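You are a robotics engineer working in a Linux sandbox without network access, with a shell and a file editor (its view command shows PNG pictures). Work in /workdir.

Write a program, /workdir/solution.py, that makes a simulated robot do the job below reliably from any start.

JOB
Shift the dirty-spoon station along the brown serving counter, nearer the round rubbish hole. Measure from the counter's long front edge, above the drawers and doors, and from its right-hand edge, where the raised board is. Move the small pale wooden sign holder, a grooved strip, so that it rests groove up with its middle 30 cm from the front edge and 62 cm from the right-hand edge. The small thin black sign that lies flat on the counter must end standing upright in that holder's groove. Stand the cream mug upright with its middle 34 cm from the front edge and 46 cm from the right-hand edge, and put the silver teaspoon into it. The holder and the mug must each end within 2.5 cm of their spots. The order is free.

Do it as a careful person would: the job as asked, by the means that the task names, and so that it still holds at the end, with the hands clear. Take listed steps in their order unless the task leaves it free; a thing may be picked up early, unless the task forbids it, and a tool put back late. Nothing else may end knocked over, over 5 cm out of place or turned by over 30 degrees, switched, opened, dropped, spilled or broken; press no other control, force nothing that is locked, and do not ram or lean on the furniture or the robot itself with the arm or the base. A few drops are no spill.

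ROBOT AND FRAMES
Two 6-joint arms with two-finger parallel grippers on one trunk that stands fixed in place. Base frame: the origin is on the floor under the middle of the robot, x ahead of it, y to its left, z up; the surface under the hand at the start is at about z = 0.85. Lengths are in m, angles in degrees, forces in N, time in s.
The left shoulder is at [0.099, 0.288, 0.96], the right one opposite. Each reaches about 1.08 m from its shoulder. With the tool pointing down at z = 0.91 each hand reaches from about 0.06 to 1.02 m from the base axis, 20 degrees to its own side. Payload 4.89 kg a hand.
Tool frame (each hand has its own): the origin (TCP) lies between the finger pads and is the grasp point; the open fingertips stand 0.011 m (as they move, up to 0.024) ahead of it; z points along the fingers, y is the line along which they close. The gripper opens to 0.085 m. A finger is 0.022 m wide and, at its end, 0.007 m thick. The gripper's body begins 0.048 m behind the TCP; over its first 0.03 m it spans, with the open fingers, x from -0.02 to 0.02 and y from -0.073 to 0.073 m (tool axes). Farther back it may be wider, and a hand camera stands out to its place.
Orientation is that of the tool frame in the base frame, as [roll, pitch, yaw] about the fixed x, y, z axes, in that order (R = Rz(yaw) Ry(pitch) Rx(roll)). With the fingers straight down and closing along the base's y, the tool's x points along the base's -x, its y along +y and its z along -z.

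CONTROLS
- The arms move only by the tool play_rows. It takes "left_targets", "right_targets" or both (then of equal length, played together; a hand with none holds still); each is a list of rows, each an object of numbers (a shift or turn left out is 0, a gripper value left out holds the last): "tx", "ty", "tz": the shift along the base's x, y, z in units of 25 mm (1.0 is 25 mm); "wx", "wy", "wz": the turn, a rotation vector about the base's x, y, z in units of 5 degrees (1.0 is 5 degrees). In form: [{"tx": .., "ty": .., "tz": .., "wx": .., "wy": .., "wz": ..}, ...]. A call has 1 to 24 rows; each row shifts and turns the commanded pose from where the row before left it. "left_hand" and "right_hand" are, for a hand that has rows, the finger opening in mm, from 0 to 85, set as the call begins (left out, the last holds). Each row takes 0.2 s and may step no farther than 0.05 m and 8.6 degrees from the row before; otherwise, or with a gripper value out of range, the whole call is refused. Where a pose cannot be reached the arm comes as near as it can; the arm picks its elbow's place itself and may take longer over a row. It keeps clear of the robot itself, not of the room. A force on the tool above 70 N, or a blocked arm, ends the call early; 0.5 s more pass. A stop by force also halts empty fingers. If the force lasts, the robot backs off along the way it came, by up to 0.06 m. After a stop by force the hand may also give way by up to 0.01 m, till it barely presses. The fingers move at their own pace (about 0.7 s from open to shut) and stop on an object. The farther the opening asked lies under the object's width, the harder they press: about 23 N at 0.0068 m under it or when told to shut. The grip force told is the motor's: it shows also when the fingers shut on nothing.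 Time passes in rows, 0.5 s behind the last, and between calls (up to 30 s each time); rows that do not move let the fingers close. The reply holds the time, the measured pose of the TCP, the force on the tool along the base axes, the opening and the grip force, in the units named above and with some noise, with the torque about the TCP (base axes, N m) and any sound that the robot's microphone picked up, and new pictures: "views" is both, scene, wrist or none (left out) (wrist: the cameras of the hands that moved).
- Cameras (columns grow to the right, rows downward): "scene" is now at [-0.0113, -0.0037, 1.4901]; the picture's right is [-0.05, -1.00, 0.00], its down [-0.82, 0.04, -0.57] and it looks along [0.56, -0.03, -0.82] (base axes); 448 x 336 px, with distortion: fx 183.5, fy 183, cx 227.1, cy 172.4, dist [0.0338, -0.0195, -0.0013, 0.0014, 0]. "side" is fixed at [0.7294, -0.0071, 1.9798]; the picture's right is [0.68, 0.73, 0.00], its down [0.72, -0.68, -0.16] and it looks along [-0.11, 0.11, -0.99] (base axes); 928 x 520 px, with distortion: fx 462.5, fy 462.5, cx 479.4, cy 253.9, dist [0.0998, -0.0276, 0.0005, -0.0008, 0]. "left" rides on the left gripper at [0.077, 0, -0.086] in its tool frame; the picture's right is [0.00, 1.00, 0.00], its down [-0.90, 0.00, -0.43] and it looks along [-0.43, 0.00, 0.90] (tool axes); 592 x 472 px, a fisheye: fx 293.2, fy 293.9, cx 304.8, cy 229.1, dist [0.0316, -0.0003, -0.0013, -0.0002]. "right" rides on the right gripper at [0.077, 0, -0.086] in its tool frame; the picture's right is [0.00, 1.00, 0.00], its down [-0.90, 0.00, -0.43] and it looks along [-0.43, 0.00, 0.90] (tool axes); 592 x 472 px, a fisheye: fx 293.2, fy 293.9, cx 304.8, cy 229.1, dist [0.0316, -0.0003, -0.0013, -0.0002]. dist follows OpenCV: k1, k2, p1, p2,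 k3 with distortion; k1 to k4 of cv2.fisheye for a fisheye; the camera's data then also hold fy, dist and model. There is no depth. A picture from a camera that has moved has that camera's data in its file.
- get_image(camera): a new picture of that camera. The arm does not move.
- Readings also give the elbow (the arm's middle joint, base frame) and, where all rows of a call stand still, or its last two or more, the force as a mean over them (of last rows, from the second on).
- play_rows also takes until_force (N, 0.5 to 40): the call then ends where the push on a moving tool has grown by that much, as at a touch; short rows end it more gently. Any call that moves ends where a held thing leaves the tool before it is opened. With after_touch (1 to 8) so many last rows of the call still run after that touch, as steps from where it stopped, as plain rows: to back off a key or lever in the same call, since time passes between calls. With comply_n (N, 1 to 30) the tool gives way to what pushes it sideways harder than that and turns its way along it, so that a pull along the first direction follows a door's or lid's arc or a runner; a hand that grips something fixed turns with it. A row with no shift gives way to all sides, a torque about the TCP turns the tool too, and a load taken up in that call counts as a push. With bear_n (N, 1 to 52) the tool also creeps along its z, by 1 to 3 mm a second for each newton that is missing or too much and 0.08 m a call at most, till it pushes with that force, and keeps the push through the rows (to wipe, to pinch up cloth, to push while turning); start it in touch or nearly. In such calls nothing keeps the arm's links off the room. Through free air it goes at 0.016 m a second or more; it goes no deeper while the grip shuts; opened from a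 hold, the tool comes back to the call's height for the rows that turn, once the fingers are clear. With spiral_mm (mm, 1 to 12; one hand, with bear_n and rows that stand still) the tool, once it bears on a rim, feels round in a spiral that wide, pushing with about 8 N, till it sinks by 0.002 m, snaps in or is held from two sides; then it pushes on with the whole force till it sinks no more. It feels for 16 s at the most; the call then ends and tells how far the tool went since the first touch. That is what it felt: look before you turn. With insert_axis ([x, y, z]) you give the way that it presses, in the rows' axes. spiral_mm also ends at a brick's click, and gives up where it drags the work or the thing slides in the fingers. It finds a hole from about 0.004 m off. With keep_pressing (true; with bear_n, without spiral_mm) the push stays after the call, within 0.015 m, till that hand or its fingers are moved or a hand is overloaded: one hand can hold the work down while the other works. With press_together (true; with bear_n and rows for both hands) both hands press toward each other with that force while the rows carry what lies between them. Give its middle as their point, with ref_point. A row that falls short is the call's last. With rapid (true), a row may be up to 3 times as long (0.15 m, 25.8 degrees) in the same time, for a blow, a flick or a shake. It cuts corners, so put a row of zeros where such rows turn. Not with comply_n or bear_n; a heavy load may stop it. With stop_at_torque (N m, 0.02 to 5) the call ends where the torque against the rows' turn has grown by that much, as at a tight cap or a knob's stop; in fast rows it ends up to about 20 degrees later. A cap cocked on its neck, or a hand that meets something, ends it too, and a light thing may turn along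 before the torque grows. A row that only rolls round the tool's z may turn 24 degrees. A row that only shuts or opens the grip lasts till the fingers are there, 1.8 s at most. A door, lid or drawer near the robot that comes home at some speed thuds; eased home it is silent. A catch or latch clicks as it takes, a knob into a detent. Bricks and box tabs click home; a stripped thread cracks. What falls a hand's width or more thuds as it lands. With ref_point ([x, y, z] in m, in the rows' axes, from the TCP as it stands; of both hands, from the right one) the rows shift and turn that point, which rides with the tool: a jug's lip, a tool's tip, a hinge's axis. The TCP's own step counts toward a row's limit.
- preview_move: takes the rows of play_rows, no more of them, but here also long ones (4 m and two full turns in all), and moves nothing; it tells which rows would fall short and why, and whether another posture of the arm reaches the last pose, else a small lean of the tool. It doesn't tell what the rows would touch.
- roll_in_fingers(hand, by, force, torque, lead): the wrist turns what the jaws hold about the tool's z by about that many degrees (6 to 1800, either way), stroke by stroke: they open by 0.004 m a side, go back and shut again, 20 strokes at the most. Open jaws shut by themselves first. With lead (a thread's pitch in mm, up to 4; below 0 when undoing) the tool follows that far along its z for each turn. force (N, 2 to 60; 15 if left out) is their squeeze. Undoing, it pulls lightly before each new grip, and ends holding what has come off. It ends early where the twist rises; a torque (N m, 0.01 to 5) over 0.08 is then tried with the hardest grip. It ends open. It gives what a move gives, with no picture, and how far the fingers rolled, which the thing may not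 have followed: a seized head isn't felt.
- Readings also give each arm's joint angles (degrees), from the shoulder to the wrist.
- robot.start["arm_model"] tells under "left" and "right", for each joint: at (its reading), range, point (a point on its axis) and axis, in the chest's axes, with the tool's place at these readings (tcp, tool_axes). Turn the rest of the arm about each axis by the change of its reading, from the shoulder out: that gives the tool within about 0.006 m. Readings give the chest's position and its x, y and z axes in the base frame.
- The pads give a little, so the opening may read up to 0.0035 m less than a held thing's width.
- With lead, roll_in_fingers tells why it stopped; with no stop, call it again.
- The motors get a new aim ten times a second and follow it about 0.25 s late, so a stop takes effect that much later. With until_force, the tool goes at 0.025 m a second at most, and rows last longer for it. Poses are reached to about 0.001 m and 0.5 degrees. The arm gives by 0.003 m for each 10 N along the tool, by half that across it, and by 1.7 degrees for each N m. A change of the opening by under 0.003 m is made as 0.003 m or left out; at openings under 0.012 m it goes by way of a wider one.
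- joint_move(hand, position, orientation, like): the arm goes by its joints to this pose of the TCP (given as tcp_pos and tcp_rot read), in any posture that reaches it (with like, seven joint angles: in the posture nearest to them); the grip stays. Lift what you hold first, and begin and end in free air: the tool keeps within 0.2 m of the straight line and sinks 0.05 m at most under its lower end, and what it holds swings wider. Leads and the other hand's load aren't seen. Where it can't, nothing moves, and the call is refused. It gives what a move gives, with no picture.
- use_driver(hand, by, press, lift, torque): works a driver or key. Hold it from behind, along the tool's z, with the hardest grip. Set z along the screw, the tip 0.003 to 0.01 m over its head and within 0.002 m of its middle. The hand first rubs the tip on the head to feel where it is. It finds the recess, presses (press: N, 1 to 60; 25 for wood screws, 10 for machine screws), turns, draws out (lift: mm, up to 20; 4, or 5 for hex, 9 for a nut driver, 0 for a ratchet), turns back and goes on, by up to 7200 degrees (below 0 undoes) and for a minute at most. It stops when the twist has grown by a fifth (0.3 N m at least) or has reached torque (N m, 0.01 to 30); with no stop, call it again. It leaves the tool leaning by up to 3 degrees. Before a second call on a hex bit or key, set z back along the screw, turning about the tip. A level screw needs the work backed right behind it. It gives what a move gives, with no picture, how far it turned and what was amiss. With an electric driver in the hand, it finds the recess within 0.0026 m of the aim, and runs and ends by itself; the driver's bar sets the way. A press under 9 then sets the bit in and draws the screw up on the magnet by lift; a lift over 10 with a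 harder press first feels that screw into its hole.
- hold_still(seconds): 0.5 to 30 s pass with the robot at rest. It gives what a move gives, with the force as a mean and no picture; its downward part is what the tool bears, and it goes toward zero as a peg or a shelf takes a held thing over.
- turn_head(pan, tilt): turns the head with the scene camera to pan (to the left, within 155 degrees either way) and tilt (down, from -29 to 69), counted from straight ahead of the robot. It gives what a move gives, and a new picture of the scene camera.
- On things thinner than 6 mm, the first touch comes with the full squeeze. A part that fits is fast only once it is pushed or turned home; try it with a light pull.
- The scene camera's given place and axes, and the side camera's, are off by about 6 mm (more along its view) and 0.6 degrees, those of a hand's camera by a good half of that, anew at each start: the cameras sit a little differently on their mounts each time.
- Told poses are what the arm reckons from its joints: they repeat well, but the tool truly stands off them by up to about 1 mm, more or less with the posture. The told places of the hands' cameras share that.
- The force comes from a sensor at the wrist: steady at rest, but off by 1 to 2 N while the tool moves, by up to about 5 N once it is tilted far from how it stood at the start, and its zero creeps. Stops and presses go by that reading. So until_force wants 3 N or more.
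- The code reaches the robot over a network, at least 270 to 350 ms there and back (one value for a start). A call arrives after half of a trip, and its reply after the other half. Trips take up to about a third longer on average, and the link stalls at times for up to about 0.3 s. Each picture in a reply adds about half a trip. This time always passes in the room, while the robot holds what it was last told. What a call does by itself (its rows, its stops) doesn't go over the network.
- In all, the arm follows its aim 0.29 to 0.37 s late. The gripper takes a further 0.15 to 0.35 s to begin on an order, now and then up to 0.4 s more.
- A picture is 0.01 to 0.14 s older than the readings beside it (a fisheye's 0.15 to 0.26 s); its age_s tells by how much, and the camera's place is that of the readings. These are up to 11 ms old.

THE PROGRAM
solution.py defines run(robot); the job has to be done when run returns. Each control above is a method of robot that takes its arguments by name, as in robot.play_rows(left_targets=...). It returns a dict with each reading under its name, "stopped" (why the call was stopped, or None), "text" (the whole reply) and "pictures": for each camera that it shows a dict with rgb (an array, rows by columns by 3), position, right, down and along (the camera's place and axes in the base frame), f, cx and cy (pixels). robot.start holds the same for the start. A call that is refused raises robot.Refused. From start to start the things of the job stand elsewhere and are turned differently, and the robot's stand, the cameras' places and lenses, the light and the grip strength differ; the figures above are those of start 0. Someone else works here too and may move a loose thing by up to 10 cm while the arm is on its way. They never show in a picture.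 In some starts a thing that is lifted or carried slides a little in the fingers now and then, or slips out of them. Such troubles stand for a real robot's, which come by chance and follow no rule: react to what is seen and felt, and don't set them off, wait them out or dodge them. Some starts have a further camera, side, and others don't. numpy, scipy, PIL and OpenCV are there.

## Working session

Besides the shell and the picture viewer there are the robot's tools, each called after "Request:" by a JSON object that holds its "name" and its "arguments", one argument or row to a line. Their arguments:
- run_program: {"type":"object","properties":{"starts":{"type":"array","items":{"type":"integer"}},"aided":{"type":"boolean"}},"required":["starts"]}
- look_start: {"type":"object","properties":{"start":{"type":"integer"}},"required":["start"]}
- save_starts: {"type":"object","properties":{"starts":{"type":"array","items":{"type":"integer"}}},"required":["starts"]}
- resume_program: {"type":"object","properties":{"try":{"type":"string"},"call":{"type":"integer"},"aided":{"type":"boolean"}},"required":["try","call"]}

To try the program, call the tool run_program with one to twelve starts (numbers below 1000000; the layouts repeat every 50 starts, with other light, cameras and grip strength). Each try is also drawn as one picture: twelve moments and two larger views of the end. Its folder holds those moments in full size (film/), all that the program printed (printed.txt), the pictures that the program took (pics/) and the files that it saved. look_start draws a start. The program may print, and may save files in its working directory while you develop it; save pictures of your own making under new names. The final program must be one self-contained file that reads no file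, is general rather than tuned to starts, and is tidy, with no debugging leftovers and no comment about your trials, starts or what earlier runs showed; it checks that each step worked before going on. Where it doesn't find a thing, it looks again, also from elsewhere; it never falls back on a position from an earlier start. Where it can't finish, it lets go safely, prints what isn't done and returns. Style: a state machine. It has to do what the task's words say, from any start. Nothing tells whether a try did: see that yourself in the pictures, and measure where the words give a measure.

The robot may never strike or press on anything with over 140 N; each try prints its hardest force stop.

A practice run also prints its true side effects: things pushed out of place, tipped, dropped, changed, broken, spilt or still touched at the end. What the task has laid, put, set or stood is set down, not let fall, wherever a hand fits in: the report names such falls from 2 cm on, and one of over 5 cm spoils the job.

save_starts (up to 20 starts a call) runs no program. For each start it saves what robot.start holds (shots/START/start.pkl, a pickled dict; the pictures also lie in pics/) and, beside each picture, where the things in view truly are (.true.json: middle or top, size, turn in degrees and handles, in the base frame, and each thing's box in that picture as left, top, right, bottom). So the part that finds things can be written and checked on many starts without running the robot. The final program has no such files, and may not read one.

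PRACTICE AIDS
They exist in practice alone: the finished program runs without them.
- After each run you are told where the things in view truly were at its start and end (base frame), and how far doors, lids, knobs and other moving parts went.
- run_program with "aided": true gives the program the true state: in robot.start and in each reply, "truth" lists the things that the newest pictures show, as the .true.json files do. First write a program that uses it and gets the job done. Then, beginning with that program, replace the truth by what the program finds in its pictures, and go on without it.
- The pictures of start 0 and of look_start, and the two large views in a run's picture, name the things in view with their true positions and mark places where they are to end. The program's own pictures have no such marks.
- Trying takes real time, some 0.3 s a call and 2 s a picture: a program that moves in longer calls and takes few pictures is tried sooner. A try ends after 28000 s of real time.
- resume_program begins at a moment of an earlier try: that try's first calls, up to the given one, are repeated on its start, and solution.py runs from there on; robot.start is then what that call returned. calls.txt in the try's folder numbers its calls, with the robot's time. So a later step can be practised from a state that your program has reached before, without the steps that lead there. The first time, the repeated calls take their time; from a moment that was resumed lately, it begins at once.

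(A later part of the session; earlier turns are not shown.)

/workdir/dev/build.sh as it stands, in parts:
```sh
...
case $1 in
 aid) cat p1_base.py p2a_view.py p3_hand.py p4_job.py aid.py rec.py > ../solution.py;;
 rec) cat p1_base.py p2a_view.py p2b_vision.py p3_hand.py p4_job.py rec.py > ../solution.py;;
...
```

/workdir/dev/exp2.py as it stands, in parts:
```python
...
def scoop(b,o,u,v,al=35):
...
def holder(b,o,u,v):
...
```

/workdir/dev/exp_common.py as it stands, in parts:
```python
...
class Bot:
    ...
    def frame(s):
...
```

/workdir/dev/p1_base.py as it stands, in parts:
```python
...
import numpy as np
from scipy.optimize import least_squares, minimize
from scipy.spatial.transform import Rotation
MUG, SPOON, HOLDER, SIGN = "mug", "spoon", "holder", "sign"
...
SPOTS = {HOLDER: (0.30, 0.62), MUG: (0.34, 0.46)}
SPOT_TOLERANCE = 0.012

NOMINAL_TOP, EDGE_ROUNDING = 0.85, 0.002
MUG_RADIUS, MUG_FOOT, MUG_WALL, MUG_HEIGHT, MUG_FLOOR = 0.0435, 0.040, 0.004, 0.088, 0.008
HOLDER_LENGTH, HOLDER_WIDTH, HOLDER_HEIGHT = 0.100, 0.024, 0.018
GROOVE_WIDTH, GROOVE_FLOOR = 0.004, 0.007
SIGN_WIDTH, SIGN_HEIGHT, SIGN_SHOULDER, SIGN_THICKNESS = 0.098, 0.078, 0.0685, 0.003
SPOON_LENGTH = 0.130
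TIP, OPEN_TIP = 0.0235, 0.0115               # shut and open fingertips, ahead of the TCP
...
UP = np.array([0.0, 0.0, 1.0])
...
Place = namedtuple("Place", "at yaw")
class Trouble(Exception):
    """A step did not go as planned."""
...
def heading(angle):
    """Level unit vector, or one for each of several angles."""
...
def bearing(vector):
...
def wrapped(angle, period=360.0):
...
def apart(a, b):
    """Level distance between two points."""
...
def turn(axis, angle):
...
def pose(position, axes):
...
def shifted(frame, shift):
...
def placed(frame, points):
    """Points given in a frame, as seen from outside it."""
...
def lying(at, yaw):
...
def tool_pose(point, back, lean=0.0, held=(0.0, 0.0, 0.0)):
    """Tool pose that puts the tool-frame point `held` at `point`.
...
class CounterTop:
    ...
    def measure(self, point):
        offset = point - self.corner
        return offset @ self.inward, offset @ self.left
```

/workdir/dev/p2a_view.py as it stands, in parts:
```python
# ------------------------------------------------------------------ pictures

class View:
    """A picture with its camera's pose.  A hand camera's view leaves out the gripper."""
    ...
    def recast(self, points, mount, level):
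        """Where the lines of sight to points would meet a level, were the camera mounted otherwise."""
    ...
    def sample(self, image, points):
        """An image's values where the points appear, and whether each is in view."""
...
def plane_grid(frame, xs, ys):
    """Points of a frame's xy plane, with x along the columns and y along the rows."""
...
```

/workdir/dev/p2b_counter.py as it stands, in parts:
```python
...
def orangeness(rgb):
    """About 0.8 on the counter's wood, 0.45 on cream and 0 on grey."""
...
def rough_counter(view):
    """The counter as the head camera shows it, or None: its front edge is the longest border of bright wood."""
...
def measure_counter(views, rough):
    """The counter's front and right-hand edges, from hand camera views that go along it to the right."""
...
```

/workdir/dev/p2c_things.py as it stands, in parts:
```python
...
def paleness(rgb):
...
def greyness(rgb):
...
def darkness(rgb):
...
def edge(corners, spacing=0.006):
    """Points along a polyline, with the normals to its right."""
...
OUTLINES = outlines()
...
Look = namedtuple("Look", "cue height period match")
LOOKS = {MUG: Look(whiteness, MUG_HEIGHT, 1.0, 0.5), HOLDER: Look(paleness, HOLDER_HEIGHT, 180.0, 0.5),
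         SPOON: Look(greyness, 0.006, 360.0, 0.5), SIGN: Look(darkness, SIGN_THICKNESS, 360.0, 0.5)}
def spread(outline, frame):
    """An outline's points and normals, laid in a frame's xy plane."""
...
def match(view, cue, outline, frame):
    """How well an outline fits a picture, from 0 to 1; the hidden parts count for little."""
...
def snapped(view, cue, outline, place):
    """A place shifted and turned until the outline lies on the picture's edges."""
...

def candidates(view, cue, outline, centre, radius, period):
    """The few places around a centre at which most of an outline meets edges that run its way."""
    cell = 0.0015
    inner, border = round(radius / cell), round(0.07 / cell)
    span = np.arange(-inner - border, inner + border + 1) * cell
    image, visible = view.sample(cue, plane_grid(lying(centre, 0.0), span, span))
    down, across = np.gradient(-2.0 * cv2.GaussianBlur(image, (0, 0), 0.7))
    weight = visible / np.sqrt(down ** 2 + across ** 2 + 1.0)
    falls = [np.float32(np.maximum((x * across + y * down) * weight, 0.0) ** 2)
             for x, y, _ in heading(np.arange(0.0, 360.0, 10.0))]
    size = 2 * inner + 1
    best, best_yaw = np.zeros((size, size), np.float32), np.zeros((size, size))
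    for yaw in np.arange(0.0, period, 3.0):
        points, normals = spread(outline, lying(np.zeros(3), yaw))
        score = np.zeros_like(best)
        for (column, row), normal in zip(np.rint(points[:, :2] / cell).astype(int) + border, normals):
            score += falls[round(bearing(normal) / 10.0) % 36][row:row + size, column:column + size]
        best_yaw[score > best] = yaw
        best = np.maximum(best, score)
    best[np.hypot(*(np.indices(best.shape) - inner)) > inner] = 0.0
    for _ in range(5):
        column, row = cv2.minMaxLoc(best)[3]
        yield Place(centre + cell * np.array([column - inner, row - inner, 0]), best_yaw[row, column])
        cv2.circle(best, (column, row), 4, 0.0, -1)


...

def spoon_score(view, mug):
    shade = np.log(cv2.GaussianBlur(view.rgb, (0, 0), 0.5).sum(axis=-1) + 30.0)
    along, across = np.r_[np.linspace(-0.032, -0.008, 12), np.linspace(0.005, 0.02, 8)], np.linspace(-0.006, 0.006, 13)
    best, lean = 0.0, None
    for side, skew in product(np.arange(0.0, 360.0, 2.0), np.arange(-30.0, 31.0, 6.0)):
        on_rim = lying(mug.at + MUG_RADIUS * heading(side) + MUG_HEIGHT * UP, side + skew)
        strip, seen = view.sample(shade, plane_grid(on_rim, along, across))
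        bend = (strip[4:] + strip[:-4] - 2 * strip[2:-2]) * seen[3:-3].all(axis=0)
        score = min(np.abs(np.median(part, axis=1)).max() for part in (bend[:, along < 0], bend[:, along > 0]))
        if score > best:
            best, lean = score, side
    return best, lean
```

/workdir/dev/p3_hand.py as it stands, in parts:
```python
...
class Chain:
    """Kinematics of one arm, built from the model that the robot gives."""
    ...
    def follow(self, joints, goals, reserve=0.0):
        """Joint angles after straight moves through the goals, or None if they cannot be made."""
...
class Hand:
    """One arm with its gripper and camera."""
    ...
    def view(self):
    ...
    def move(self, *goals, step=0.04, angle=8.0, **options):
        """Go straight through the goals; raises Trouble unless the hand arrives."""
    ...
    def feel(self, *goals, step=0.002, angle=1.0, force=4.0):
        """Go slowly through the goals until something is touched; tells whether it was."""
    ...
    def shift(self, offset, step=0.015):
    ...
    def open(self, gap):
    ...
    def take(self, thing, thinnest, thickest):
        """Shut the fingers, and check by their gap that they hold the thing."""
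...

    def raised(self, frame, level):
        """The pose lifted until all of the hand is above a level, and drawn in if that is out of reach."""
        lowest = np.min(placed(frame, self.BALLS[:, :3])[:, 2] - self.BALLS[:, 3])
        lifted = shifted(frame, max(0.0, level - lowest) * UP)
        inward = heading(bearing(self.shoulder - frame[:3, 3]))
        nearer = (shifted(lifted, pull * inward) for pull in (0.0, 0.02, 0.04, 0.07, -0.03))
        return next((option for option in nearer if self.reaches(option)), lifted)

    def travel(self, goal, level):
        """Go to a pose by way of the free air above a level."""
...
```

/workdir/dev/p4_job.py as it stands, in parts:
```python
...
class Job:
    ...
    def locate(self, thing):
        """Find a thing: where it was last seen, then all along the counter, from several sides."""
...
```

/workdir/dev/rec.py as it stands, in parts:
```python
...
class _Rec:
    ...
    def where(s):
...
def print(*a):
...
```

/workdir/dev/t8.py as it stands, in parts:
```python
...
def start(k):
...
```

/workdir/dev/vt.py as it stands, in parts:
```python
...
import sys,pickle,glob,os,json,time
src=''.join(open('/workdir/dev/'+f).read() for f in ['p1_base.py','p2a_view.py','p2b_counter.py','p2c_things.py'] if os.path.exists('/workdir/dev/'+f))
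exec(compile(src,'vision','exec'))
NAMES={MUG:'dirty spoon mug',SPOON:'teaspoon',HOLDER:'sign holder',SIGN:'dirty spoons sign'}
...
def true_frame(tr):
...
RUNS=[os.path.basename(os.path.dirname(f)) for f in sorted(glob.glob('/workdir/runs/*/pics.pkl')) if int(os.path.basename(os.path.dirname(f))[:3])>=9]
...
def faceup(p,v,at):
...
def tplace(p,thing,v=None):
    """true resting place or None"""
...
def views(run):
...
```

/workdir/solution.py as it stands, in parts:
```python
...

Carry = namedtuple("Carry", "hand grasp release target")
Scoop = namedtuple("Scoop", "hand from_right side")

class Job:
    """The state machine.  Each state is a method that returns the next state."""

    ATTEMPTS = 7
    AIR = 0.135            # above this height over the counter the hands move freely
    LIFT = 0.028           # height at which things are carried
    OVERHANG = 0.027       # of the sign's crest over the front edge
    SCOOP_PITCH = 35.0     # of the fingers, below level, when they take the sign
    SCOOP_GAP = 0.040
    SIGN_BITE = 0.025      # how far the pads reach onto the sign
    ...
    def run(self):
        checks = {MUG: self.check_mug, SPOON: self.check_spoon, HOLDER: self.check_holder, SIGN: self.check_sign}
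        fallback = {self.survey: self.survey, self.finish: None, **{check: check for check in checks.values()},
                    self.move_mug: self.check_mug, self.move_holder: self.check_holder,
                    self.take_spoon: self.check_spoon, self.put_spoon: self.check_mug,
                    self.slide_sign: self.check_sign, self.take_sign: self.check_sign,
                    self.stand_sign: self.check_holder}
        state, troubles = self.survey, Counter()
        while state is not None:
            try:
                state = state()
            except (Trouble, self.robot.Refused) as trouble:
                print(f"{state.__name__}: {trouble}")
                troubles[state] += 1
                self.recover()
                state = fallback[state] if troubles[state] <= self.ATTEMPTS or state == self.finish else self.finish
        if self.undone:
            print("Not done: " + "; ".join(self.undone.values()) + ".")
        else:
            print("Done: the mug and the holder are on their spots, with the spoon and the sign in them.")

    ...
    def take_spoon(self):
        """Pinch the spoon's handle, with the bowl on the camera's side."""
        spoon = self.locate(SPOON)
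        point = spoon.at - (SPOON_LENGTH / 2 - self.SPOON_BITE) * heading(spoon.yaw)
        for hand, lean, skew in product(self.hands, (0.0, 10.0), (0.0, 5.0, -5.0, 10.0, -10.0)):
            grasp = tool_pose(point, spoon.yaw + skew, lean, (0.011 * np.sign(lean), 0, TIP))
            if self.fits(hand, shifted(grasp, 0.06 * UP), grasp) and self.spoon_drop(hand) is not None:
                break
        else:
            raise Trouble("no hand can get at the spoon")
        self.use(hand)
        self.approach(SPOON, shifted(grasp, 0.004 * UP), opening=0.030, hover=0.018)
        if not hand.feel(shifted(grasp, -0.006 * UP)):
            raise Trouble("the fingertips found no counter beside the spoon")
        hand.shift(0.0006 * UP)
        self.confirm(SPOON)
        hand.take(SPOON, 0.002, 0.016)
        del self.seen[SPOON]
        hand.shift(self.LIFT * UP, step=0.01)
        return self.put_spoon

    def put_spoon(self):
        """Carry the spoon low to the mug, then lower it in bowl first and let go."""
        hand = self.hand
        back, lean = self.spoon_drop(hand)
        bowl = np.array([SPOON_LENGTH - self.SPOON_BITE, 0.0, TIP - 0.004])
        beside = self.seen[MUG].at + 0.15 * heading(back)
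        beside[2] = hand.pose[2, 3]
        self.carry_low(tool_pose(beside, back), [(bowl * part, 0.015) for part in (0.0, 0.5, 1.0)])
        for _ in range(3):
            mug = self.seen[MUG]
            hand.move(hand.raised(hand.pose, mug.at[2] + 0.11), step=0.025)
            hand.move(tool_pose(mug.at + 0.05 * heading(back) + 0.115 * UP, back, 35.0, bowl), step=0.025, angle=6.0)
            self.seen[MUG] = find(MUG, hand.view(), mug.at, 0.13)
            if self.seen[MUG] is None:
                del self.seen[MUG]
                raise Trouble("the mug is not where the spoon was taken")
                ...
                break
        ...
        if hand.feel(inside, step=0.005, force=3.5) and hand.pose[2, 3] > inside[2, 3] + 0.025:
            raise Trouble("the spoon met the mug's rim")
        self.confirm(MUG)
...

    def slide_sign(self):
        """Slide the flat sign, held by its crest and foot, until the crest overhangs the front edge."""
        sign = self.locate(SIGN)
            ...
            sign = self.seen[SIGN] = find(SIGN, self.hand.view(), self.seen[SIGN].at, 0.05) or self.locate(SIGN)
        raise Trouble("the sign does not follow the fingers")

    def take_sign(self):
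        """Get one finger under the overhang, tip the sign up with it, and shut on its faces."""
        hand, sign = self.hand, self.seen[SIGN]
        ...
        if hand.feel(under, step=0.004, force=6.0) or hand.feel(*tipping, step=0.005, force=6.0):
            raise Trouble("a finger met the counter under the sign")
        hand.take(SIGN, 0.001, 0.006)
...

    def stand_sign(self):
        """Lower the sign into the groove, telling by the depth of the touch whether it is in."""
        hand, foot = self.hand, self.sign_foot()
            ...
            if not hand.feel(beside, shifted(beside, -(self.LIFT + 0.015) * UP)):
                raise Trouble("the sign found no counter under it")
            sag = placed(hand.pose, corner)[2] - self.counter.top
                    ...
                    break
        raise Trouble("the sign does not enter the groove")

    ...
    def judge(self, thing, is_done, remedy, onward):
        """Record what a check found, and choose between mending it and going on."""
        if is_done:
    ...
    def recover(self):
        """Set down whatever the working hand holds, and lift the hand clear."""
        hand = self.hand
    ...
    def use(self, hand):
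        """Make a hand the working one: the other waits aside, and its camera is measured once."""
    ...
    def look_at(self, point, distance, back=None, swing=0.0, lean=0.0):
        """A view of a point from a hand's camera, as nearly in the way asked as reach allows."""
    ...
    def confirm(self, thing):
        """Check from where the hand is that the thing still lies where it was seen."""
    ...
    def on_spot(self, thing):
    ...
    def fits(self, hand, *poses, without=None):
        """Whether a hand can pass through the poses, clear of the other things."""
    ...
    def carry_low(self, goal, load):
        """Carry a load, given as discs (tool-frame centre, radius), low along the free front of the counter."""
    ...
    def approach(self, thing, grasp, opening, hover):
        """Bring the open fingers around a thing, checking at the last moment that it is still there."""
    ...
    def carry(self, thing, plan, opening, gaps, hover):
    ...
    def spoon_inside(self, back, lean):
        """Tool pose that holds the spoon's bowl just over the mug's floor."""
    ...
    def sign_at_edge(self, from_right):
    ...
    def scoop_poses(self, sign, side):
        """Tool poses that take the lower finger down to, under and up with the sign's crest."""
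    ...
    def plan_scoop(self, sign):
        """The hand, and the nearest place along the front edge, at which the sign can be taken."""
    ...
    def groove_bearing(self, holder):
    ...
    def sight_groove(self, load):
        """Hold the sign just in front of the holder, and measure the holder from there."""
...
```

View /workdir/v/d.png

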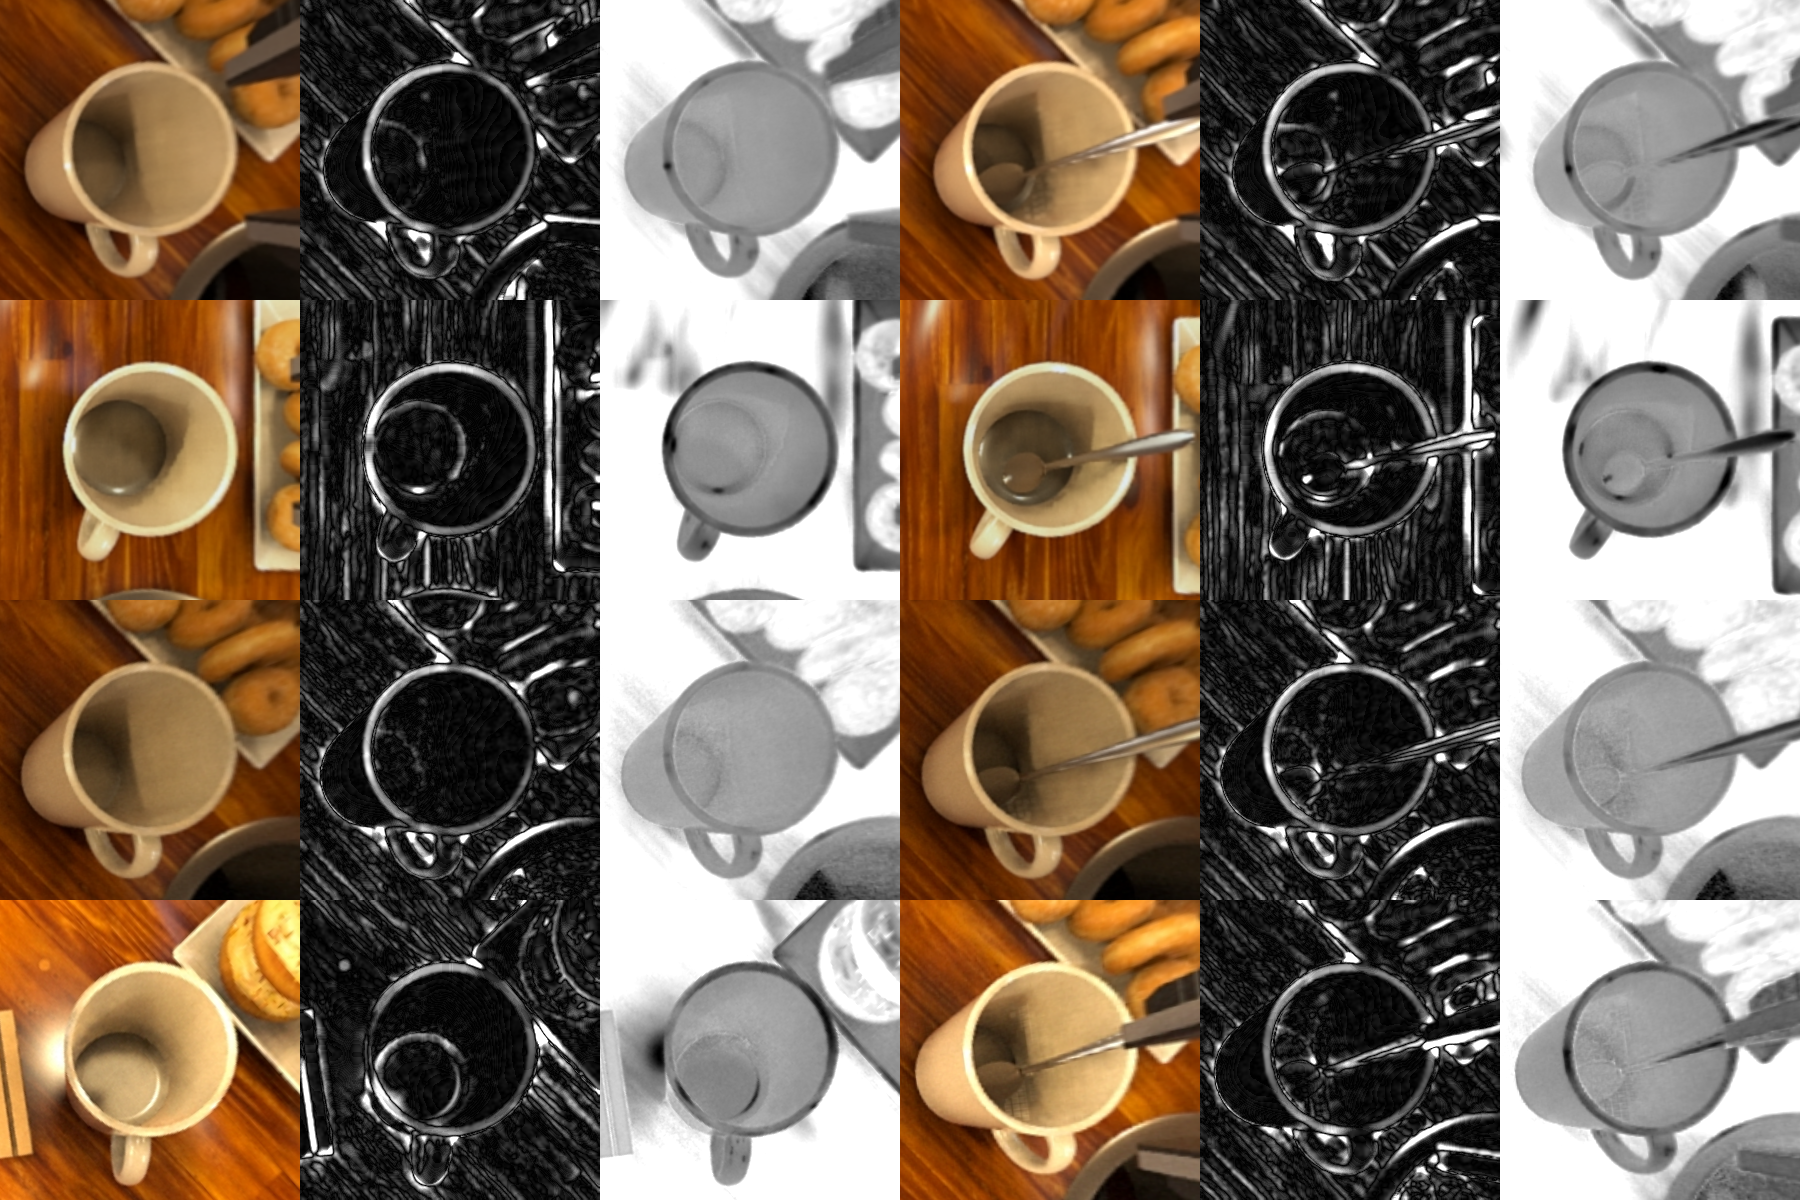

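```bash
cd /workdir/dev; python3 - <<'E'
s=open('p2c_things.py').read()
s=s[:s.index('def spoon_score')]
s+='''def spoon_score(view, mug):
    cue = cv2.GaussianBlur(greyness(view.rgb), (0, 0), 0.7)
    along, across = np.r_[np.linspace(-0.022, -0.007, 8), np.linspace(0.004, 0.016, 5)], np.linspace(-0.007, 0.007, 11)
    best, lean = 0.0, None
    for side, skew in product(np.arange(0.0, 360.0, 3.0), np.arange(-40.0, 41.0, 10.0)):
        on_rim = lying(mug.at + MUG_RADIUS * heading(side) + MUG_HEIGHT * UP, side + skew)
        strip, seen = view.sample(cue, plane_grid(on_rim, along, across))
        ridge = (strip[4:-4].max(axis=0) - strip[[0, -1]].max(axis=0)) * seen.all(axis=0)
        score = min(np.median(ridge[along < 0]), np.median(ridge[along > 0]))
        if score > best:
            best, lean = score, side
    return best, lean


def sign_score(view, holder):
    cue, outline = cv2.GaussianBlur(darkness(view.rgb), (0, 0), 0.6), OUTLINES[SIGN]
    outline = outline[outline[:, 0] > HOLDER_HEIGHT - GROOVE_FLOOR - SIGN_HEIGHT / 2] + [SIGN_HEIGHT / 2, 0, 0, 0]
    along = heading(holder.yaw)
    best = 0.0,
    for slide, tilt in product(np.arange(-0.02, 0.021, 0.001), np.arange(-12.0, 12.1, 1.5)):
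        axes = turn(along, tilt) @ np.column_stack([UP, along, np.cross(UP, along)])
        best = max(best, (match(view, cue, outline, pose(holder.at + slide * along + GROOVE_FLOOR * UP, axes)), slide, tilt))
    return best
'''
open('p2c_things.py','w').write(s)
E
python3 t13.py | tail -3
cat > t15.py <<'E'
from vt import *
for run in RUNS:
    for i,p,v,top in views(run):
        if 'check_sign' not in p['tag']: continue
        pl=tplace(p,HOLDER,v); t=p['truth'][NAMES[SIGN]]
        if pl is None: continue
        st=apart(t['centre'],pl.at)<0.02
        if not st and i>45: continue
        t0=time.time(); print(run,i,st,t['tilt'],np.round(sign_score(v,Place(np.array([*pl.at[:2],top]),pl.yaw)),3),round(time.time()-t0,2))
E
python3 t15.py
```

```text
0.14470791816711426
[(0.18, 160), (0.26, -114), (0.22, 159), (0.22, 166), (0.3, 167), (0.29, 167), (0.34, -123), (0.27, 167), (1.23, 17), (0.86, 16), (1.2, 16), (1.02, 17), (0.2, -115), (1.04, 15), (0.16, -117), (1.08, 15), (0.23, -112), (0.24, -115), (0.2, 165), (0.24, -112), (0.22, 152), (0.32, 160), (0.19, 159), (0.18, 162), (0.18, 159), (0.18, 165), (0.18, 164), (0.19, 174), (0.18, 164), (0.23, 169)]
[0.15, 0.09, 0.21, 0.23, 0.2, 0.49, 0.59, 0.33, 0.29, 0.36, 0.08, 0.11, 0.12, 0.19, 0.23, 0.12, 0.29, 0.59, 0.12, 0.2, 0.05, 0.28, 0.4, 0.43, 0.26, 0.36, 0.33, 0.43, 0.27, 0.28, 0.45, 0.35, 0.47, 0.36, 0.45, 0.37, 0.44, 0.31, 0.45, 0.3, 0.43, 0.32, 0.43, 0.33, 0.49, 0.24, 0.24, 0.51, 0.36, 0.13, 0.09, 0.31, 0.34, 0.32, 0.38, 0.08, 0.19, 0.3, 0.25, 0.39, 0.14, 0.31, 0.36, 0.53, 0.24, 0.37, 0.39]
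009_start2 32 False 90 [  0.016  -0.02  -12.   ] 0.17
009_start2 42 False 90 [  0.018  -0.02  -12.   ] 0.17
009_start2 57 True 175 [ 0.446 -0.003  1.5  ] 0.17
009_start2 60 True 175 [ 0.457 -0.003  0.   ] 0.17
009_start2 62 True 175 [ 0.456 -0.003  0.   ] 0.17
009_start2 64 True 175 [ 0.463 -0.003  1.5  ] 0.17
009_start2 66 True 175 [ 0.47  -0.003  1.5  ] 0.17
009_start2 68 True 175 [ 0.467 -0.003  1.5  ] 0.17
010_start0 28 False 90 [  0.016  -0.019 -10.5  ] 0.17
010_start0 32 False 90 [  0.015  -0.02  -12.   ] 0.17
010_start0 46 True 1 [0.812 0.001 0.   ] 0.17
010_start20 38 False 90 [ 1.1e-02 -1.0e-03 -9.0e+00] 0.17
010_start20 123 True 0 [0.8 0.  1.5] 0.17
010_start28 31 False 90 [  0.018  -0.02  -12.   ] 0.17
010_start28 54 True 3 [0.784 0.    4.5  ] 0.18
010_start53 28 False 90 [  0.016  -0.02  -12.   ] 0.17
010_start53 43 True 1 [0.784 0.    1.5  ] 0.17
010_start55 104 True 0 [ 8.04e-01 -1.00e-03  3.00e+00] 0.16
010_start61 31 False 90 [  0.022  -0.02  -12.   ] 0.16
011_start55 42 False 90 [  0.015  -0.02  -12.   ] 0.16
011_start55 56 True 2 [ 0.831 -0.002  0.   ] 0.16
011_start61 32 False 90 [  0.016  -0.02  -10.5  ] 0.16
011_start61 44 True 0 [0.808 0.    1.5  ] 0.16
```

```bash
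cd /workdir/dev; cp p4_job.py p4_job.aided.bak; python3 - <<'E'
s=open('p2c_things.py').read()
s=s[:s.index('def candidates')]
s=s.replace('HOLDER: Look(paleness, HOLDER_HEIGHT, 180.0, 0.5)','HOLDER: Look(paleness, HOLDER_HEIGHT, 180.0, 0.55)')
s+='''def candidates(view, cue, outline, period, counter, centre, radius):
    """The few places around a centre at which most of an outline meets edges that run its way."""
    cell = 0.0015
    inner, margin = round(radius / cell), round(0.07 / cell)
    span = np.arange(-inner - margin, inner + margin + 1) * cell
    grid = plane_grid(lying(centre, 0.0), span, span)
    image, visible = view.sample(cue, grid)
    down, across = np.gradient(-2.0 * cv2.GaussianBlur(image, (0, 0), 0.7))
    weight = visible / np.sqrt(down ** 2 + across ** 2 + 1.0)
    falls = [np.float32(np.maximum((x * across + y * down) * weight, 0.0) ** 2)
             for x, y, _ in heading(np.arange(0.0, 360.0, 10.0))]
    size = 2 * inner + 1
    best, best_yaw = np.zeros((size, size), np.float32), np.zeros((size, size))
    for yaw in np.arange(0.0, period, 3.0):
        points, normals = spread(outline, lying(np.zeros(3), yaw))
        score = np.zeros_like(best)
        for (column, row), normal in zip(np.rint(points[:, :2] / cell).astype(int) + margin, normals):
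            score += falls[round(bearing(normal) / 10.0) % 36][row:row + size, column:column + size]
        best_yaw[score > best] = yaw
        best = np.maximum(best, score)
    grid = grid[margin:-margin, margin:-margin]
    best *= (np.linalg.norm(grid - centre, axis=-1) <= radius) & counter.is_free_at(grid)
    for _ in range(5):
        column, row = cv2.minMaxLoc(best)[3]
        yield Place(grid[row, column], best_yaw[row, column])
        cv2.circle(best, (column, row), 4, 0.0, -1)


def best_match(thing, view, counter, centre, radius):
    """How well a thing's outline fits at best within a radius of a point on the counter, and where."""
    look, outline = LOOKS[thing], OUTLINES[thing]
    cue = cv2.GaussianBlur(look.cue(view.rgb), (0, 0), 0.6)
    places = list(candidates(view, cue, outline, look.period, counter, centre + look.height * UP, radius))
    if thing == SIGN:
        places += [Place(at, yaw + 180.0) for at, yaw in places]
    places = [snapped(view, cue, outline, place) for place in places]
    scores = [match(view, cue, outline, lying(*place)) for place in places]
    at, yaw = places[np.argmax(scores)]
    return max(scores), Place(at - look.height * UP, yaw)


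def find(thing, view, counter, centre, radius):
    """The place of a thing that rests on the counter within a radius of a point on it, or None."""
    score, place = best_match(thing, view, counter, centre, radius)
    if score < LOOKS[thing].match:
        return None
    return Place(place.at, handle_bearing(view, place.at)) if thing == MUG else place


def still_there(thing, view, counter, place):
    """Whether a close and partial view bears out a thing's place."""
    score, found = best_match(thing, view, counter, place.at, 0.07)
    return score > 0.3 and apart(found.at, place.at) < 0.008


def mug_ahead(view, mug):
    """Whether a camera that is level with the mug has its cream wall in front of it."""
    toward = heading(bearing(view.position - mug.at))
    wall = pose(mug.at, np.column_stack([np.cross(UP, toward), UP, toward]))
    rgb, _ = view.sample(view.rgb, plane_grid(wall, np.linspace(-0.03, 0.03, 13), np.linspace(0.01, 0.07, 13)))
    return np.percentile(orangeness(rgb), 90) < 0.65


def handle_bearing(view, mug_at):
    """The side on which a pale loop stands out from the mug."""
    cue, bearings = paleness(view.rgb), np.arange(0.0, 360.0, 3.0)
    loop = np.array([(0.052, 0.074), (0.058, 0.073), (0.062, 0.068), (0.065, 0.061), (0.066, 0.052)])
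    points = mug_at + loop[:, :1] * heading(bearings)[:, None] + loop[:, 1:] * UP
    sideways = heading(bearings + 90.0)[:, None]
    (left, on_left, on_right, right), seen = zip(*(view.sample(cue, points + aside * sideways)
                                                   for aside in (-0.012, -0.002, 0.002, 0.012)))
    contrast = np.clip(np.minimum(on_left, on_right) - np.maximum(left, right), -0.5, 1.5)
    past_rim = view.recast(points, view.mount, mug_at[2] + MUG_HEIGHT) - mug_at
    seen = np.all(seen, axis=0) & (np.linalg.norm(past_rim[..., :2], axis=-1) > MUG_RADIUS + 0.002)
    score = np.sum(contrast * seen, axis=1)
    return bearings[np.argmax(score + np.roll(score, 1) + np.roll(score, -1))]


def spoon_in_mug(view, mug):
    """How plainly a grey shaft runs from inside the mug out over its rim, and at which bearing."""
    cue = cv2.GaussianBlur(greyness(view.rgb), (0, 0), 0.7)
    along, across = np.r_[np.linspace(-0.022, -0.007, 8), np.linspace(0.004, 0.016, 5)], np.linspace(-0.007, 0.007, 11)
    shafts = []
    for side, skew in product(np.arange(0.0, 360.0, 3.0), np.arange(-40.0, 41.0, 10.0)):
        on_rim = lying(mug.at + MUG_RADIUS * heading(side) + MUG_HEIGHT * UP, side + skew)
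        strip, seen = view.sample(cue, plane_grid(on_rim, along, across))
        ridge = (strip[4:-4].max(axis=0) - strip[[0, -1]].max(axis=0)) * seen.all(axis=0)
        shafts.append((min(np.median(ridge[along < 0]), np.median(ridge[along > 0])), side))
    return max(shafts)


def sign_in_holder(view, holder):
    """How well the outline of a sign that is seated in the groove fits, from 0 to 1."""
    cue, outline = cv2.GaussianBlur(darkness(view.rgb), (0, 0), 0.6), OUTLINES[SIGN] + [SIGN_HEIGHT / 2, 0, 0, 0]
    outline = outline[outline[:, 0] > HOLDER_HEIGHT - GROOVE_FLOOR]
    along = heading(holder.yaw)
    upright = np.column_stack([UP, along, np.cross(UP, along)])
    return max(match(view, cue, outline, pose(holder.at + slide * along + GROOVE_FLOOR * UP, turn(along, tilt) @ upright))
               for slide, tilt in product(np.arange(-0.02, 0.021, 0.001), np.arange(-12.0, 12.1, 1.5)))


def shows_text(view, sign):
    """Whether the face of the flat sign that looks up has lettering on it."""
    span = np.arange(-0.024, 0.024, 0.001)
    shade, seen = view.sample(darkness(view.rgb), plane_grid(lying(sign.at, sign.yaw), span, span))
    return np.mean(seen * np.abs(shade - cv2.GaussianBlur(shade, (0, 0), 4.0))) > 0.3
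'''
open('p2c_things.py','w').write(s)

s=open('p1_base.py').read()
s=s.replace('''        return offset @ self.inward, offset @ self.left
''','''        return offset @ self.inward, offset @ self.left

    def is_free_at(self, point):
        """Whether a point is over the strip in front of the food, where the job's things can be."""
        from_front, from_right = self.measure(point)
        return (-0.01 < from_front) & (from_front < 0.48) & (0.05 < from_right) & (from_right < self.length + 0.25)
''')
s=s.replace('SPOT_TOLERANCE = 0.012\n','SPOT_TOLERANCE = {HOLDER: 0.016, MUG: 0.011}\n')
s=s.replace('MUG_RADIUS, MUG_FOOT, MUG_WALL, MUG_HEIGHT, MUG_FLOOR = 0.0435, 0.040, 0.004, 0.088, 0.008\n','MUG_RADIUS, MUG_WALL, MUG_HEIGHT, MUG_FLOOR = 0.0435, 0.004, 0.088, 0.008\nMUG_MIDDLE = 0.007    # from its axis toward the handle\n')
s=s.replace('from scipy.optimize import least_squares, minimize','from scipy.optimize import least_squares')
open('p1_base.py','w').write(s)

s=open('p3_hand.py').read()
s=s.replace('''    def raised(self, frame, level):
        """The pose lifted until all of the hand is above a level, and drawn in if that is out of reach."""
        lowest = np.min(placed(frame, self.BALLS[:, :3])[:, 2] - self.BALLS[:, 3])
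        lifted = shifted(frame, max(0.0, level - lowest) * UP)
        inward = heading(bearing(self.shoulder - frame[:3, 3]))
''','''    def lifted(self, frame, level):
        """The pose shifted up until all of the hand is above a level."""
        lowest = np.min(placed(frame, self.BALLS[:, :3])[:, 2] - self.BALLS[:, 3])
        return shifted(frame, max(0.0, level - lowest) * UP)

    def raised(self, frame, level):
        """The lifted pose, drawn in toward the shoulder if it is out of reach."""
        lifted, inward = self.lifted(frame, level), heading(bearing(self.shoulder - frame[:3, 3]))
''')
open('p3_hand.py','w').write(s)
E
cat > t16.py <<'E'
from vt import *
from collections import defaultdict
R=defaultdict(list);TX=[]
for run in RUNS:
    for i,p,v,top in views(run):
        tag=p['tag']; T=true_frame(p['truth'])
        if tag=='slide_sign.locate.look_at':
            pl=tplace(p,SIGN,v)
            if pl is not None:
                span = np.arange(-0.024, 0.024, 0.001)
                shade, seen = v.sample(darkness(v.rgb), plane_grid(lying(pl.at, pl.yaw), span, span))
                TX.append((bool(faceup(p,v,pl.at)),round(float(np.mean(seen * np.abs(shade - cv2.GaussianBlur(shade, (0, 0), 4.0)))),2)))
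        if 'confirm' not in tag or 'drag' in tag or tag.startswith('put_spoon'): continue
        thing={'move_mug':MUG,'take_spoon':SPOON,'move_holder':HOLDER,'slide_sign':SIGN,'take_sign':SIGN}[tag.split('.')[0]]
        pl=tplace(p,thing,v)
        if pl is None: continue
        pl=Place(np.array([*pl.at[:2],top]),pl.yaw)
        R[tag].append((int(still_there(thing,v,T,pl)),sum(still_there(thing,v,T,Place(pl.at+d*heading(a),pl.yaw)) for a in range(0,360,90) for d in(0.02,0.08))))
for k,x in R.items(): print(k,[(a,int(b)) for a,b in x])
print(TX)
E
python3 t16.py
```

```text
move_mug.carry.approach.confirm [(1, 0), (1, 0), (1, 0), (1, 0), (1, 0), (1, 0), (0, 0), (1, 0), (1, 0), (1, 0), (1, 0), (1, 0), (0, 0), (1, 0), (1, 0)]
move_mug.carry.confirm [(1, 0), (0, 0), (1, 0), (1, 0), (1, 0), (1, 0), (1, 0), (1, 0), (1, 0), (1, 0), (1, 0)]
take_spoon.approach.confirm [(1, 0), (1, 0), (1, 0), (1, 0), (1, 0), (1, 0), (1, 0), (1, 0), (1, 0), (1, 0)]
take_spoon.confirm [(1, 0), (1, 0), (1, 0), (1, 0), (1, 0), (1, 0), (1, 0), (1, 0), (1, 0), (1, 0)]
move_holder.carry.approach.confirm [(1, 0), (1, 0), (1, 0), (1, 0), (1, 0), (1, 0), (1, 0), (1, 0), (1, 0)]
move_holder.carry.confirm [(1, 0), (1, 0), (1, 0), (1, 0), (1, 0), (1, 0), (1, 0), (1, 0), (1, 0)]
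take_sign.confirm [(1, 0), (1, 0), (1, 0), (1, 0), (1, 0), (1, 0), (1, 0), (1, 0), (1, 0)]
slide_sign.slide.approach.confirm [(1, 0), (1, 0)]
slide_sign.slide.confirm [(1, 0), (1, 0)]
[(False, 0.04), (True, 1.09), (True, 1.38), (False, 0.06), (False, 0.06), (False, 0.06), (False, 0.05), (False, 0.05), (False, 0.05), (False, 0.05), (False, 0.05), (False, 0.08), (False, 0.1), (False, 0.05), (False, 0.08), (False, 0.09), (False, 0.09), (False, 0.1), (False, 0.1), (False, 0.1), (False, 0.09), (False, 0.09), (False, 0.09), (False, 0.05), (False, 0.08)]
```

```bash
cd /workdir/dev; sed -i 's/(0, 0), 4.0))) > 0.3/(0, 0), 4.0))) > 0.4/' p2c_things.py
cat > p4_job.py <<'E'
# ------------------------------------------------------------------- the job

Carry = namedtuple("Carry", "hand grasp release target")
Scoop = namedtuple("Scoop", "hand from_right side")


class Job:
    """The state machine.  Each state is a method that returns the next state."""

    ATTEMPTS = 7
    AIR = 0.135            # above this height over the counter the hands move freely
    LIFT = 0.028           # height at which things are carried
    OVERHANG = 0.027       # of the sign's crest over the front edge
    SCOOP_PITCH = 35.0     # of the fingers, below level, when they take the sign
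    SCOOP_GAP = 0.040
    SIGN_BITE = 0.025      # how far the pads reach onto the sign
    SIGN_LEAN = 5.0        # the sign enters the groove with one corner first
    SPOON_BITE = 0.027     # of the grasp, from the end of the handle
    SPOON_LEAN = 65.0      # of the hand when it lets go of the spoon
    # The middle of the held sign's lower edge, and the tip of the held spoon's bowl, in the tool frame.
    FOOT = np.array([0.0, 0.0, TIP + SIGN_HEIGHT - SIGN_BITE])
    BOWL = np.array([SPOON_LENGTH - SPOON_BITE, 0.0, TIP - 0.004])

    def __init__(self, robot):
        self.robot = robot
        self.hands = [Hand(robot, "right"), Hand(robot, "left")]
        self.hand = None
        self.counter = None
        self.seen = {}             # latest place of each thing that rests on the counter
        self.doubted = {}          # places that a close view did not bear out
        self.spoon_lean = None     # bearing of the spoon's handle while it is in the mug
        self.spoon_source = None   # tool pose just over where the held spoon lay
        self.sign_stands = False
        self.sign_seated = False
        self.face_up = False       # of the sign, as it lies
        self.scoop = None
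        self.undone = [MUG, SPOON, HOLDER, SIGN]
        self.attempts, self.troubles = Counter(), Counter()

    def run(self):
        after_trouble = {self.find_counter: self.find_counter, self.measure_edges: self.find_counter,
                         self.take_stock: self.check_mug,
                         self.check_mug: self.check_mug, self.move_mug: self.check_mug,
                         self.check_spoon: self.check_mug, self.take_spoon: self.check_spoon,
                         self.put_spoon: self.check_mug,
                         self.check_holder: self.check_holder, self.move_holder: self.check_holder,
                         self.slide_sign: self.check_holder, self.take_sign: self.check_sign,
                         self.stand_sign: self.check_holder, self.pull_sign: self.check_holder,
                         self.finish: None}
        state = self.find_counter
        while state is not None:
            try:
                state = state()
            except (Trouble, self.robot.Refused) as trouble:
                print(f"{state.__name__}: {trouble}")
                self.troubles[state] += 1
                self.recover()
                state = after_trouble[state] if self.troubles[state] <= self.ATTEMPTS else self.finish
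        for thing in self.undone:
            print(f"Not done: the {thing} is not {GOALS[thing]}.")
        if not self.undone:
            print("Done: the mug and the holder are on their spots, with the spoon and the sign in them.")

    # ---- states that look

    def find_counter(self):
        """Find the counter with the head camera; after a failure, with the arms out of its way."""
        failures = sum(self.troubles.values())
        pictures = self.robot.start["pictures"]
        if failures:
            for hand in self.hands:
                self.stand_aside(hand)
            self.hand = None
            pictures = self.robot.turn_head(pan=20.0 * (failures // 2) * (-1) ** failures, tilt=45.0)["pictures"]
        self.counter = rough_counter(View(pictures["scene"]))
        return self.measure_edges

    def measure_edges(self):
        """Measure the counter's front and right-hand edges with a hand camera."""
        views = [self.look_at(self.counter.point(0.1, from_right), 0.33, self.counter.yaw + 180.0)
                 for from_right in (0.9, 0.6, 0.27)]
        self.counter = measure_counter(views, self.counter._replace_top(self.top))
        return self.take_stock

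    def take_stock(self):
        """Go along the counter until all four things have been seen."""
        for point in self.sweep():
            view = self.look_at(point, 0.36, swing=0.0)
            for thing in set(LOOKS) - set(self.seen):
                self.sight(thing, view, point, 0.22)
            if len(self.seen) == len(LOOKS):
                break
        return self.check_mug

    def check_mug(self):
        self.locate(MUG)
        return self.judge(MUG, self.on_spot(MUG), self.move_mug, self.check_spoon)

    def check_spoon(self):
        self.spoon_lean = None
        for swing in () if SPOON in self.seen else (0.0, 35.0, -35.0):
            plainness, lean = spoon_in_mug(self.look_over(MUG, self.seen[MUG].at, swing), self.seen[MUG])
            if plainness > 0.7:
                self.spoon_lean = lean
                break
        return self.judge(SPOON, self.spoon_lean is not None, self.take_spoon, self.check_holder)

    def check_holder(self):
        """The holder is measured bare; once the sign is in it, the sign shows whether it has stayed."""
        if self.sign_stands:
            self.inspect_groove()
        if not self.sign_stands:
            self.locate(HOLDER)
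            if SIGN not in self.seen:
                self.inspect_groove()
        remedy = self.pull_sign if self.sign_stands else self.move_holder
        return self.judge(HOLDER, self.on_spot(HOLDER), remedy, self.check_sign)

    def check_sign(self):
        remedy = self.pull_sign if self.sign_stands else self.slide_sign
        return self.judge(SIGN, self.sign_stands and self.sign_seated, remedy, self.finish)

    def judge(self, thing, is_done, remedy, onward):
        """Record what a check found, and choose between mending it and going on."""
        self.undone = [other for other in self.undone if other != thing] + ([] if is_done else [thing])
        self.attempts[thing] += not is_done
        return onward if is_done or self.attempts[thing] > self.ATTEMPTS else remedy

    # ---- states that handle things

    def move_mug(self):
        self.carry(MUG, self.mug_grasps, opening=0.036, gaps=(0.002, 0.014), hover=0.045, lift=self.LIFT)
        return self.check_mug

    def move_holder(self):
        self.carry(HOLDER, self.holder_grasps, opening=0.048, gaps=(0.020, 0.028), hover=0.035, lift=self.LIFT / 2)
        return self.check_holder

    def take_spoon(self):
        """Pinch the spoon's handle, with the bowl on the camera's side."""
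        spoon = self.locate(SPOON)
        point = spoon.at - (SPOON_LENGTH / 2 - self.SPOON_BITE) * heading(spoon.yaw)
        for hand, lean, skew in product(self.hands, (0.0, 10.0), (0.0, 5.0, -5.0, 10.0, -10.0)):
            grasp = tool_pose(point, spoon.yaw + skew, lean, (0.011 * np.sign(lean), 0, TIP))
            if self.fits(hand, shifted(grasp, 0.06 * UP), grasp) and self.spoon_bearing(hand) is not None:
                break
        else:
            raise Trouble("no hand can get at the spoon")
        self.use(hand)
        self.approach(SPOON, shifted(grasp, 0.004 * UP), opening=0.030, hover=0.018)
        if not hand.feel(shifted(grasp, -0.006 * UP)):
            raise Trouble("the fingertips found no counter beside the spoon")
        hand.shift(0.0006 * UP)
        self.confirm(SPOON)
        hand.take(SPOON, 0.002, 0.016)
        del self.seen[SPOON]
        self.spoon_source = shifted(hand.pose, self.LIFT * UP)
        hand.move(self.spoon_source, step=0.01)
        return self.put_spoon

    def put_spoon(self):
        """Carry the spoon low to the mug, then lower it in bowl first and let go."""
        hand, mug = self.hand, self.seen[MUG]
        back = self.spoon_bearing(hand)
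        beside = mug.at + 0.15 * heading(back)
        beside[2] = hand.pose[2, 3]
        self.carry_low(tool_pose(beside, back), [(self.BOWL * part, 0.015) for part in (0.0, 0.5, 1.0)])
        hand.move(hand.raised(hand.pose, mug.at[2] + 0.11), step=0.025)
        hand.move(tool_pose(mug.at + 0.05 * heading(back) + 0.115 * UP, back, 35.0, self.BOWL), step=0.025, angle=6.0)
        self.confirm(MUG)
        inside = self.spoon_inside(back)
        hand.move(shifted(inside, 0.095 * UP), step=0.02, angle=6.0)
        if hand.feel(inside, step=0.005, force=3.5) and hand.pose[2, 3] > inside[2, 3] + 0.025:
            raise Trouble("the spoon met the mug's rim")
        self.confirm(MUG, from_beside=True)
        hand.open(0.026)
        self.spoon_lean = back + 180.0
        hand.shift(0.05 * UP + 0.035 * heading(back))
        return self.check_mug

    def slide_sign(self):
        """Slide the flat sign, held by its crest and foot, until the crest overhangs the front edge."""
        sign = self.locate(SIGN)
        self.face_up = shows_text(self.hand.last_view, sign)
        self.scoop = self.plan_scoop(sign)
        self.use(self.scoop.hand)
        target = self.sign_at_edge(self.scoop.from_right)
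        for _ in range(5):
            off_edge, aside = np.abs(np.subtract(self.counter.measure(sign.at), self.counter.measure(target.at)))
            if off_edge < 0.004 and aside < 0.012 and abs(wrapped(sign.yaw - target.yaw)) < 5.0:
                return self.take_sign
            self.slide(sign, target)
            sign = self.sight(SIGN, self.hand.view(), self.seen[SIGN].at, 0.05) or self.locate(SIGN)
        raise Trouble("the sign does not follow the fingers")

    def take_sign(self):
        """Get one finger under the overhang, tip the sign up with it, and shut on its faces."""
        hand = self.hand
        above, before, under, *tipping = self.scoop_poses(self.seen[SIGN], self.scoop.side)
        hand.open(self.SCOOP_GAP)
        hand.travel(above, self.counter.top + 0.06)
        hand.move(before, step=0.015)
        self.confirm(SIGN)
        if hand.feel(under, step=0.004, force=6.0) or hand.feel(*tipping, step=0.005, force=6.0):
            raise Trouble("a finger met the counter under the sign")
        hand.take(SIGN, 0.001, 0.006)
        del self.seen[SIGN]
        *inward, upright = self.lifting_poses(hand.pose)
        hand.move(*inward, step=0.01)
        hand.move(upright, step=0.02, angle=5.0)
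        for about in (90.0, -90.0) if self.face_up else ():
            turning = [upright @ lying(np.zeros(3), about * part) for part in (1, 2)]
            if hand.chain.follow(hand.joints, turning, Chain.RESERVE) is not None:
                hand.move(*turning, angle=6.0)    # so that its text faces the front
                break
        return self.stand_sign

    def stand_sign(self):
        """Lower the sign into the groove, telling by the depth of the touch whether it is in."""
        hand, corner = self.hand, self.FOOT + [SIGN_WIDTH / 2, 0.0, 0.0]
        for offsets in ((0.0, 0.0006, -0.0006), (0.0, 0.0012, -0.0012), (0.0003, -0.0003, 0.0018, -0.0018)):
            holder = self.sight_groove()
            beside = tool_pose(placed(hand.pose, self.FOOT), self.groove_bearing(holder), self.SIGN_LEAN, self.FOOT)
            if not hand.feel(beside, shifted(beside, -(self.LIFT + 0.015) * UP)):
                raise Trouble("the sign found no counter under it")
            sag = placed(hand.pose, corner)[2] - self.counter.top
            hand.shift(0.026 * UP, step=0.01)
            holder = self.sight_groove()
            back = self.groove_bearing(holder)
            for offset in offsets:
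                end = holder.at + SIGN_WIDTH / 2 * heading(back) + offset * heading(back + 90.0) + sag * UP
                over = tool_pose(end + (HOLDER_HEIGHT + 0.003) * UP, back, self.SIGN_LEAN, corner)
                hand.move(shifted(over, 0.009 * UP), step=0.01)
                touched = hand.feel(over, step=0.003) or hand.feel(shifted(over, -0.018 * UP), step=0.001)
                depth = end[2] + HOLDER_HEIGHT - placed(hand.pose, corner)[2]
                if touched and 0.007 < depth < 0.0145:
                    hand.feel(tool_pose(placed(hand.pose, corner), back, 0.0, corner), step=0.001, angle=0.5)
                    hand.open(0.024)
                    self.sign_stands = True
                    hand.shift(0.045 * UP, step=0.01)
                    return self.check_mug
                hand.shift((max(depth, 0.0) + 0.014) * UP, step=0.005)
                if abs(depth) > 0.003:
                    break
        raise Trouble("the sign does not enter the groove")

    def pull_sign(self):
        """Lift the sign out of a holder that is off its spot or that it sits badly in, and lay it down."""
        hand, holder = self.scoop.hand, self.seen[HOLDER]
        self.use(hand)
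        back = self.counter.yaw + 90.0 * self.scoop.side
        grasp = tool_pose(holder.at + GROOVE_FLOOR * UP, back + wrapped(holder.yaw - back, 180.0), 0.0, self.FOOT)
        hand.open(self.SCOOP_GAP)
        hand.travel(shifted(grasp, 0.045 * UP), self.counter.top + self.AIR)
        if hand.feel(grasp, step=0.004):
            raise Trouble("the fingers met something on their way around the sign")
        hand.take(SIGN, 0.001, 0.006)
        self.sign_stands = False
        hand.shift((self.LIFT - GROOVE_FLOOR) * UP, step=0.005)
        self.lay_sign()
        return self.check_holder

    def finish(self):
        if self.hand is not None:
            self.hand.move(self.hand.raised(self.hand.pose, self.top + 0.18))
        return None

    # ---- getting out of trouble

    def recover(self):
        """Set down whatever the working hand holds, and lift the hand clear."""
        for step in (self.set_down, self.let_go, self.back_off) if self.hand is not None else ():
            try:
                step()
            except (Trouble, self.robot.Refused) as trouble:
                print(f"{step.__name__}: {trouble}")

    def set_down(self):
        hand = self.hand
        if hand.holds(SIGN):
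            self.lay_sign()
        elif hand.holds(SPOON):
            hand.travel(self.spoon_source, self.top + 0.2)

    def let_go(self):
        hand = self.hand
        if hand.load:
            self.seen[hand.load] = Place(np.array([*hand.pose[:2, 3], self.top]), 0.0)
            if hand.holds(hand.load):
                hand.feel(shifted(hand.pose, -0.2 * UP), step=0.003)
                hand.open(max(hand.gap + 0.012, 0.024))

    def back_off(self):
        hand = self.hand
        hand.load = None
        if hand.pose[2, 3] < self.top + 0.11:
            hand.shift(-0.035 * hand.pose[:3, 2])
        hand.move(hand.raised(hand.pose, self.top + self.AIR), step=0.02)

E
python3 - <<'E'
import re
old=open('/workdir/dev/p4_job.aided.bak').read()
print(old[old.index('    # ---- keeping clear'):][:200])
E
```

```text
    # ---- keeping clear

    def posts(self, without=None):
        """Upright posts (centre, radius, top) that enclose the mug and the holder."""
        posts, top = [], self.counter.top
        if
```

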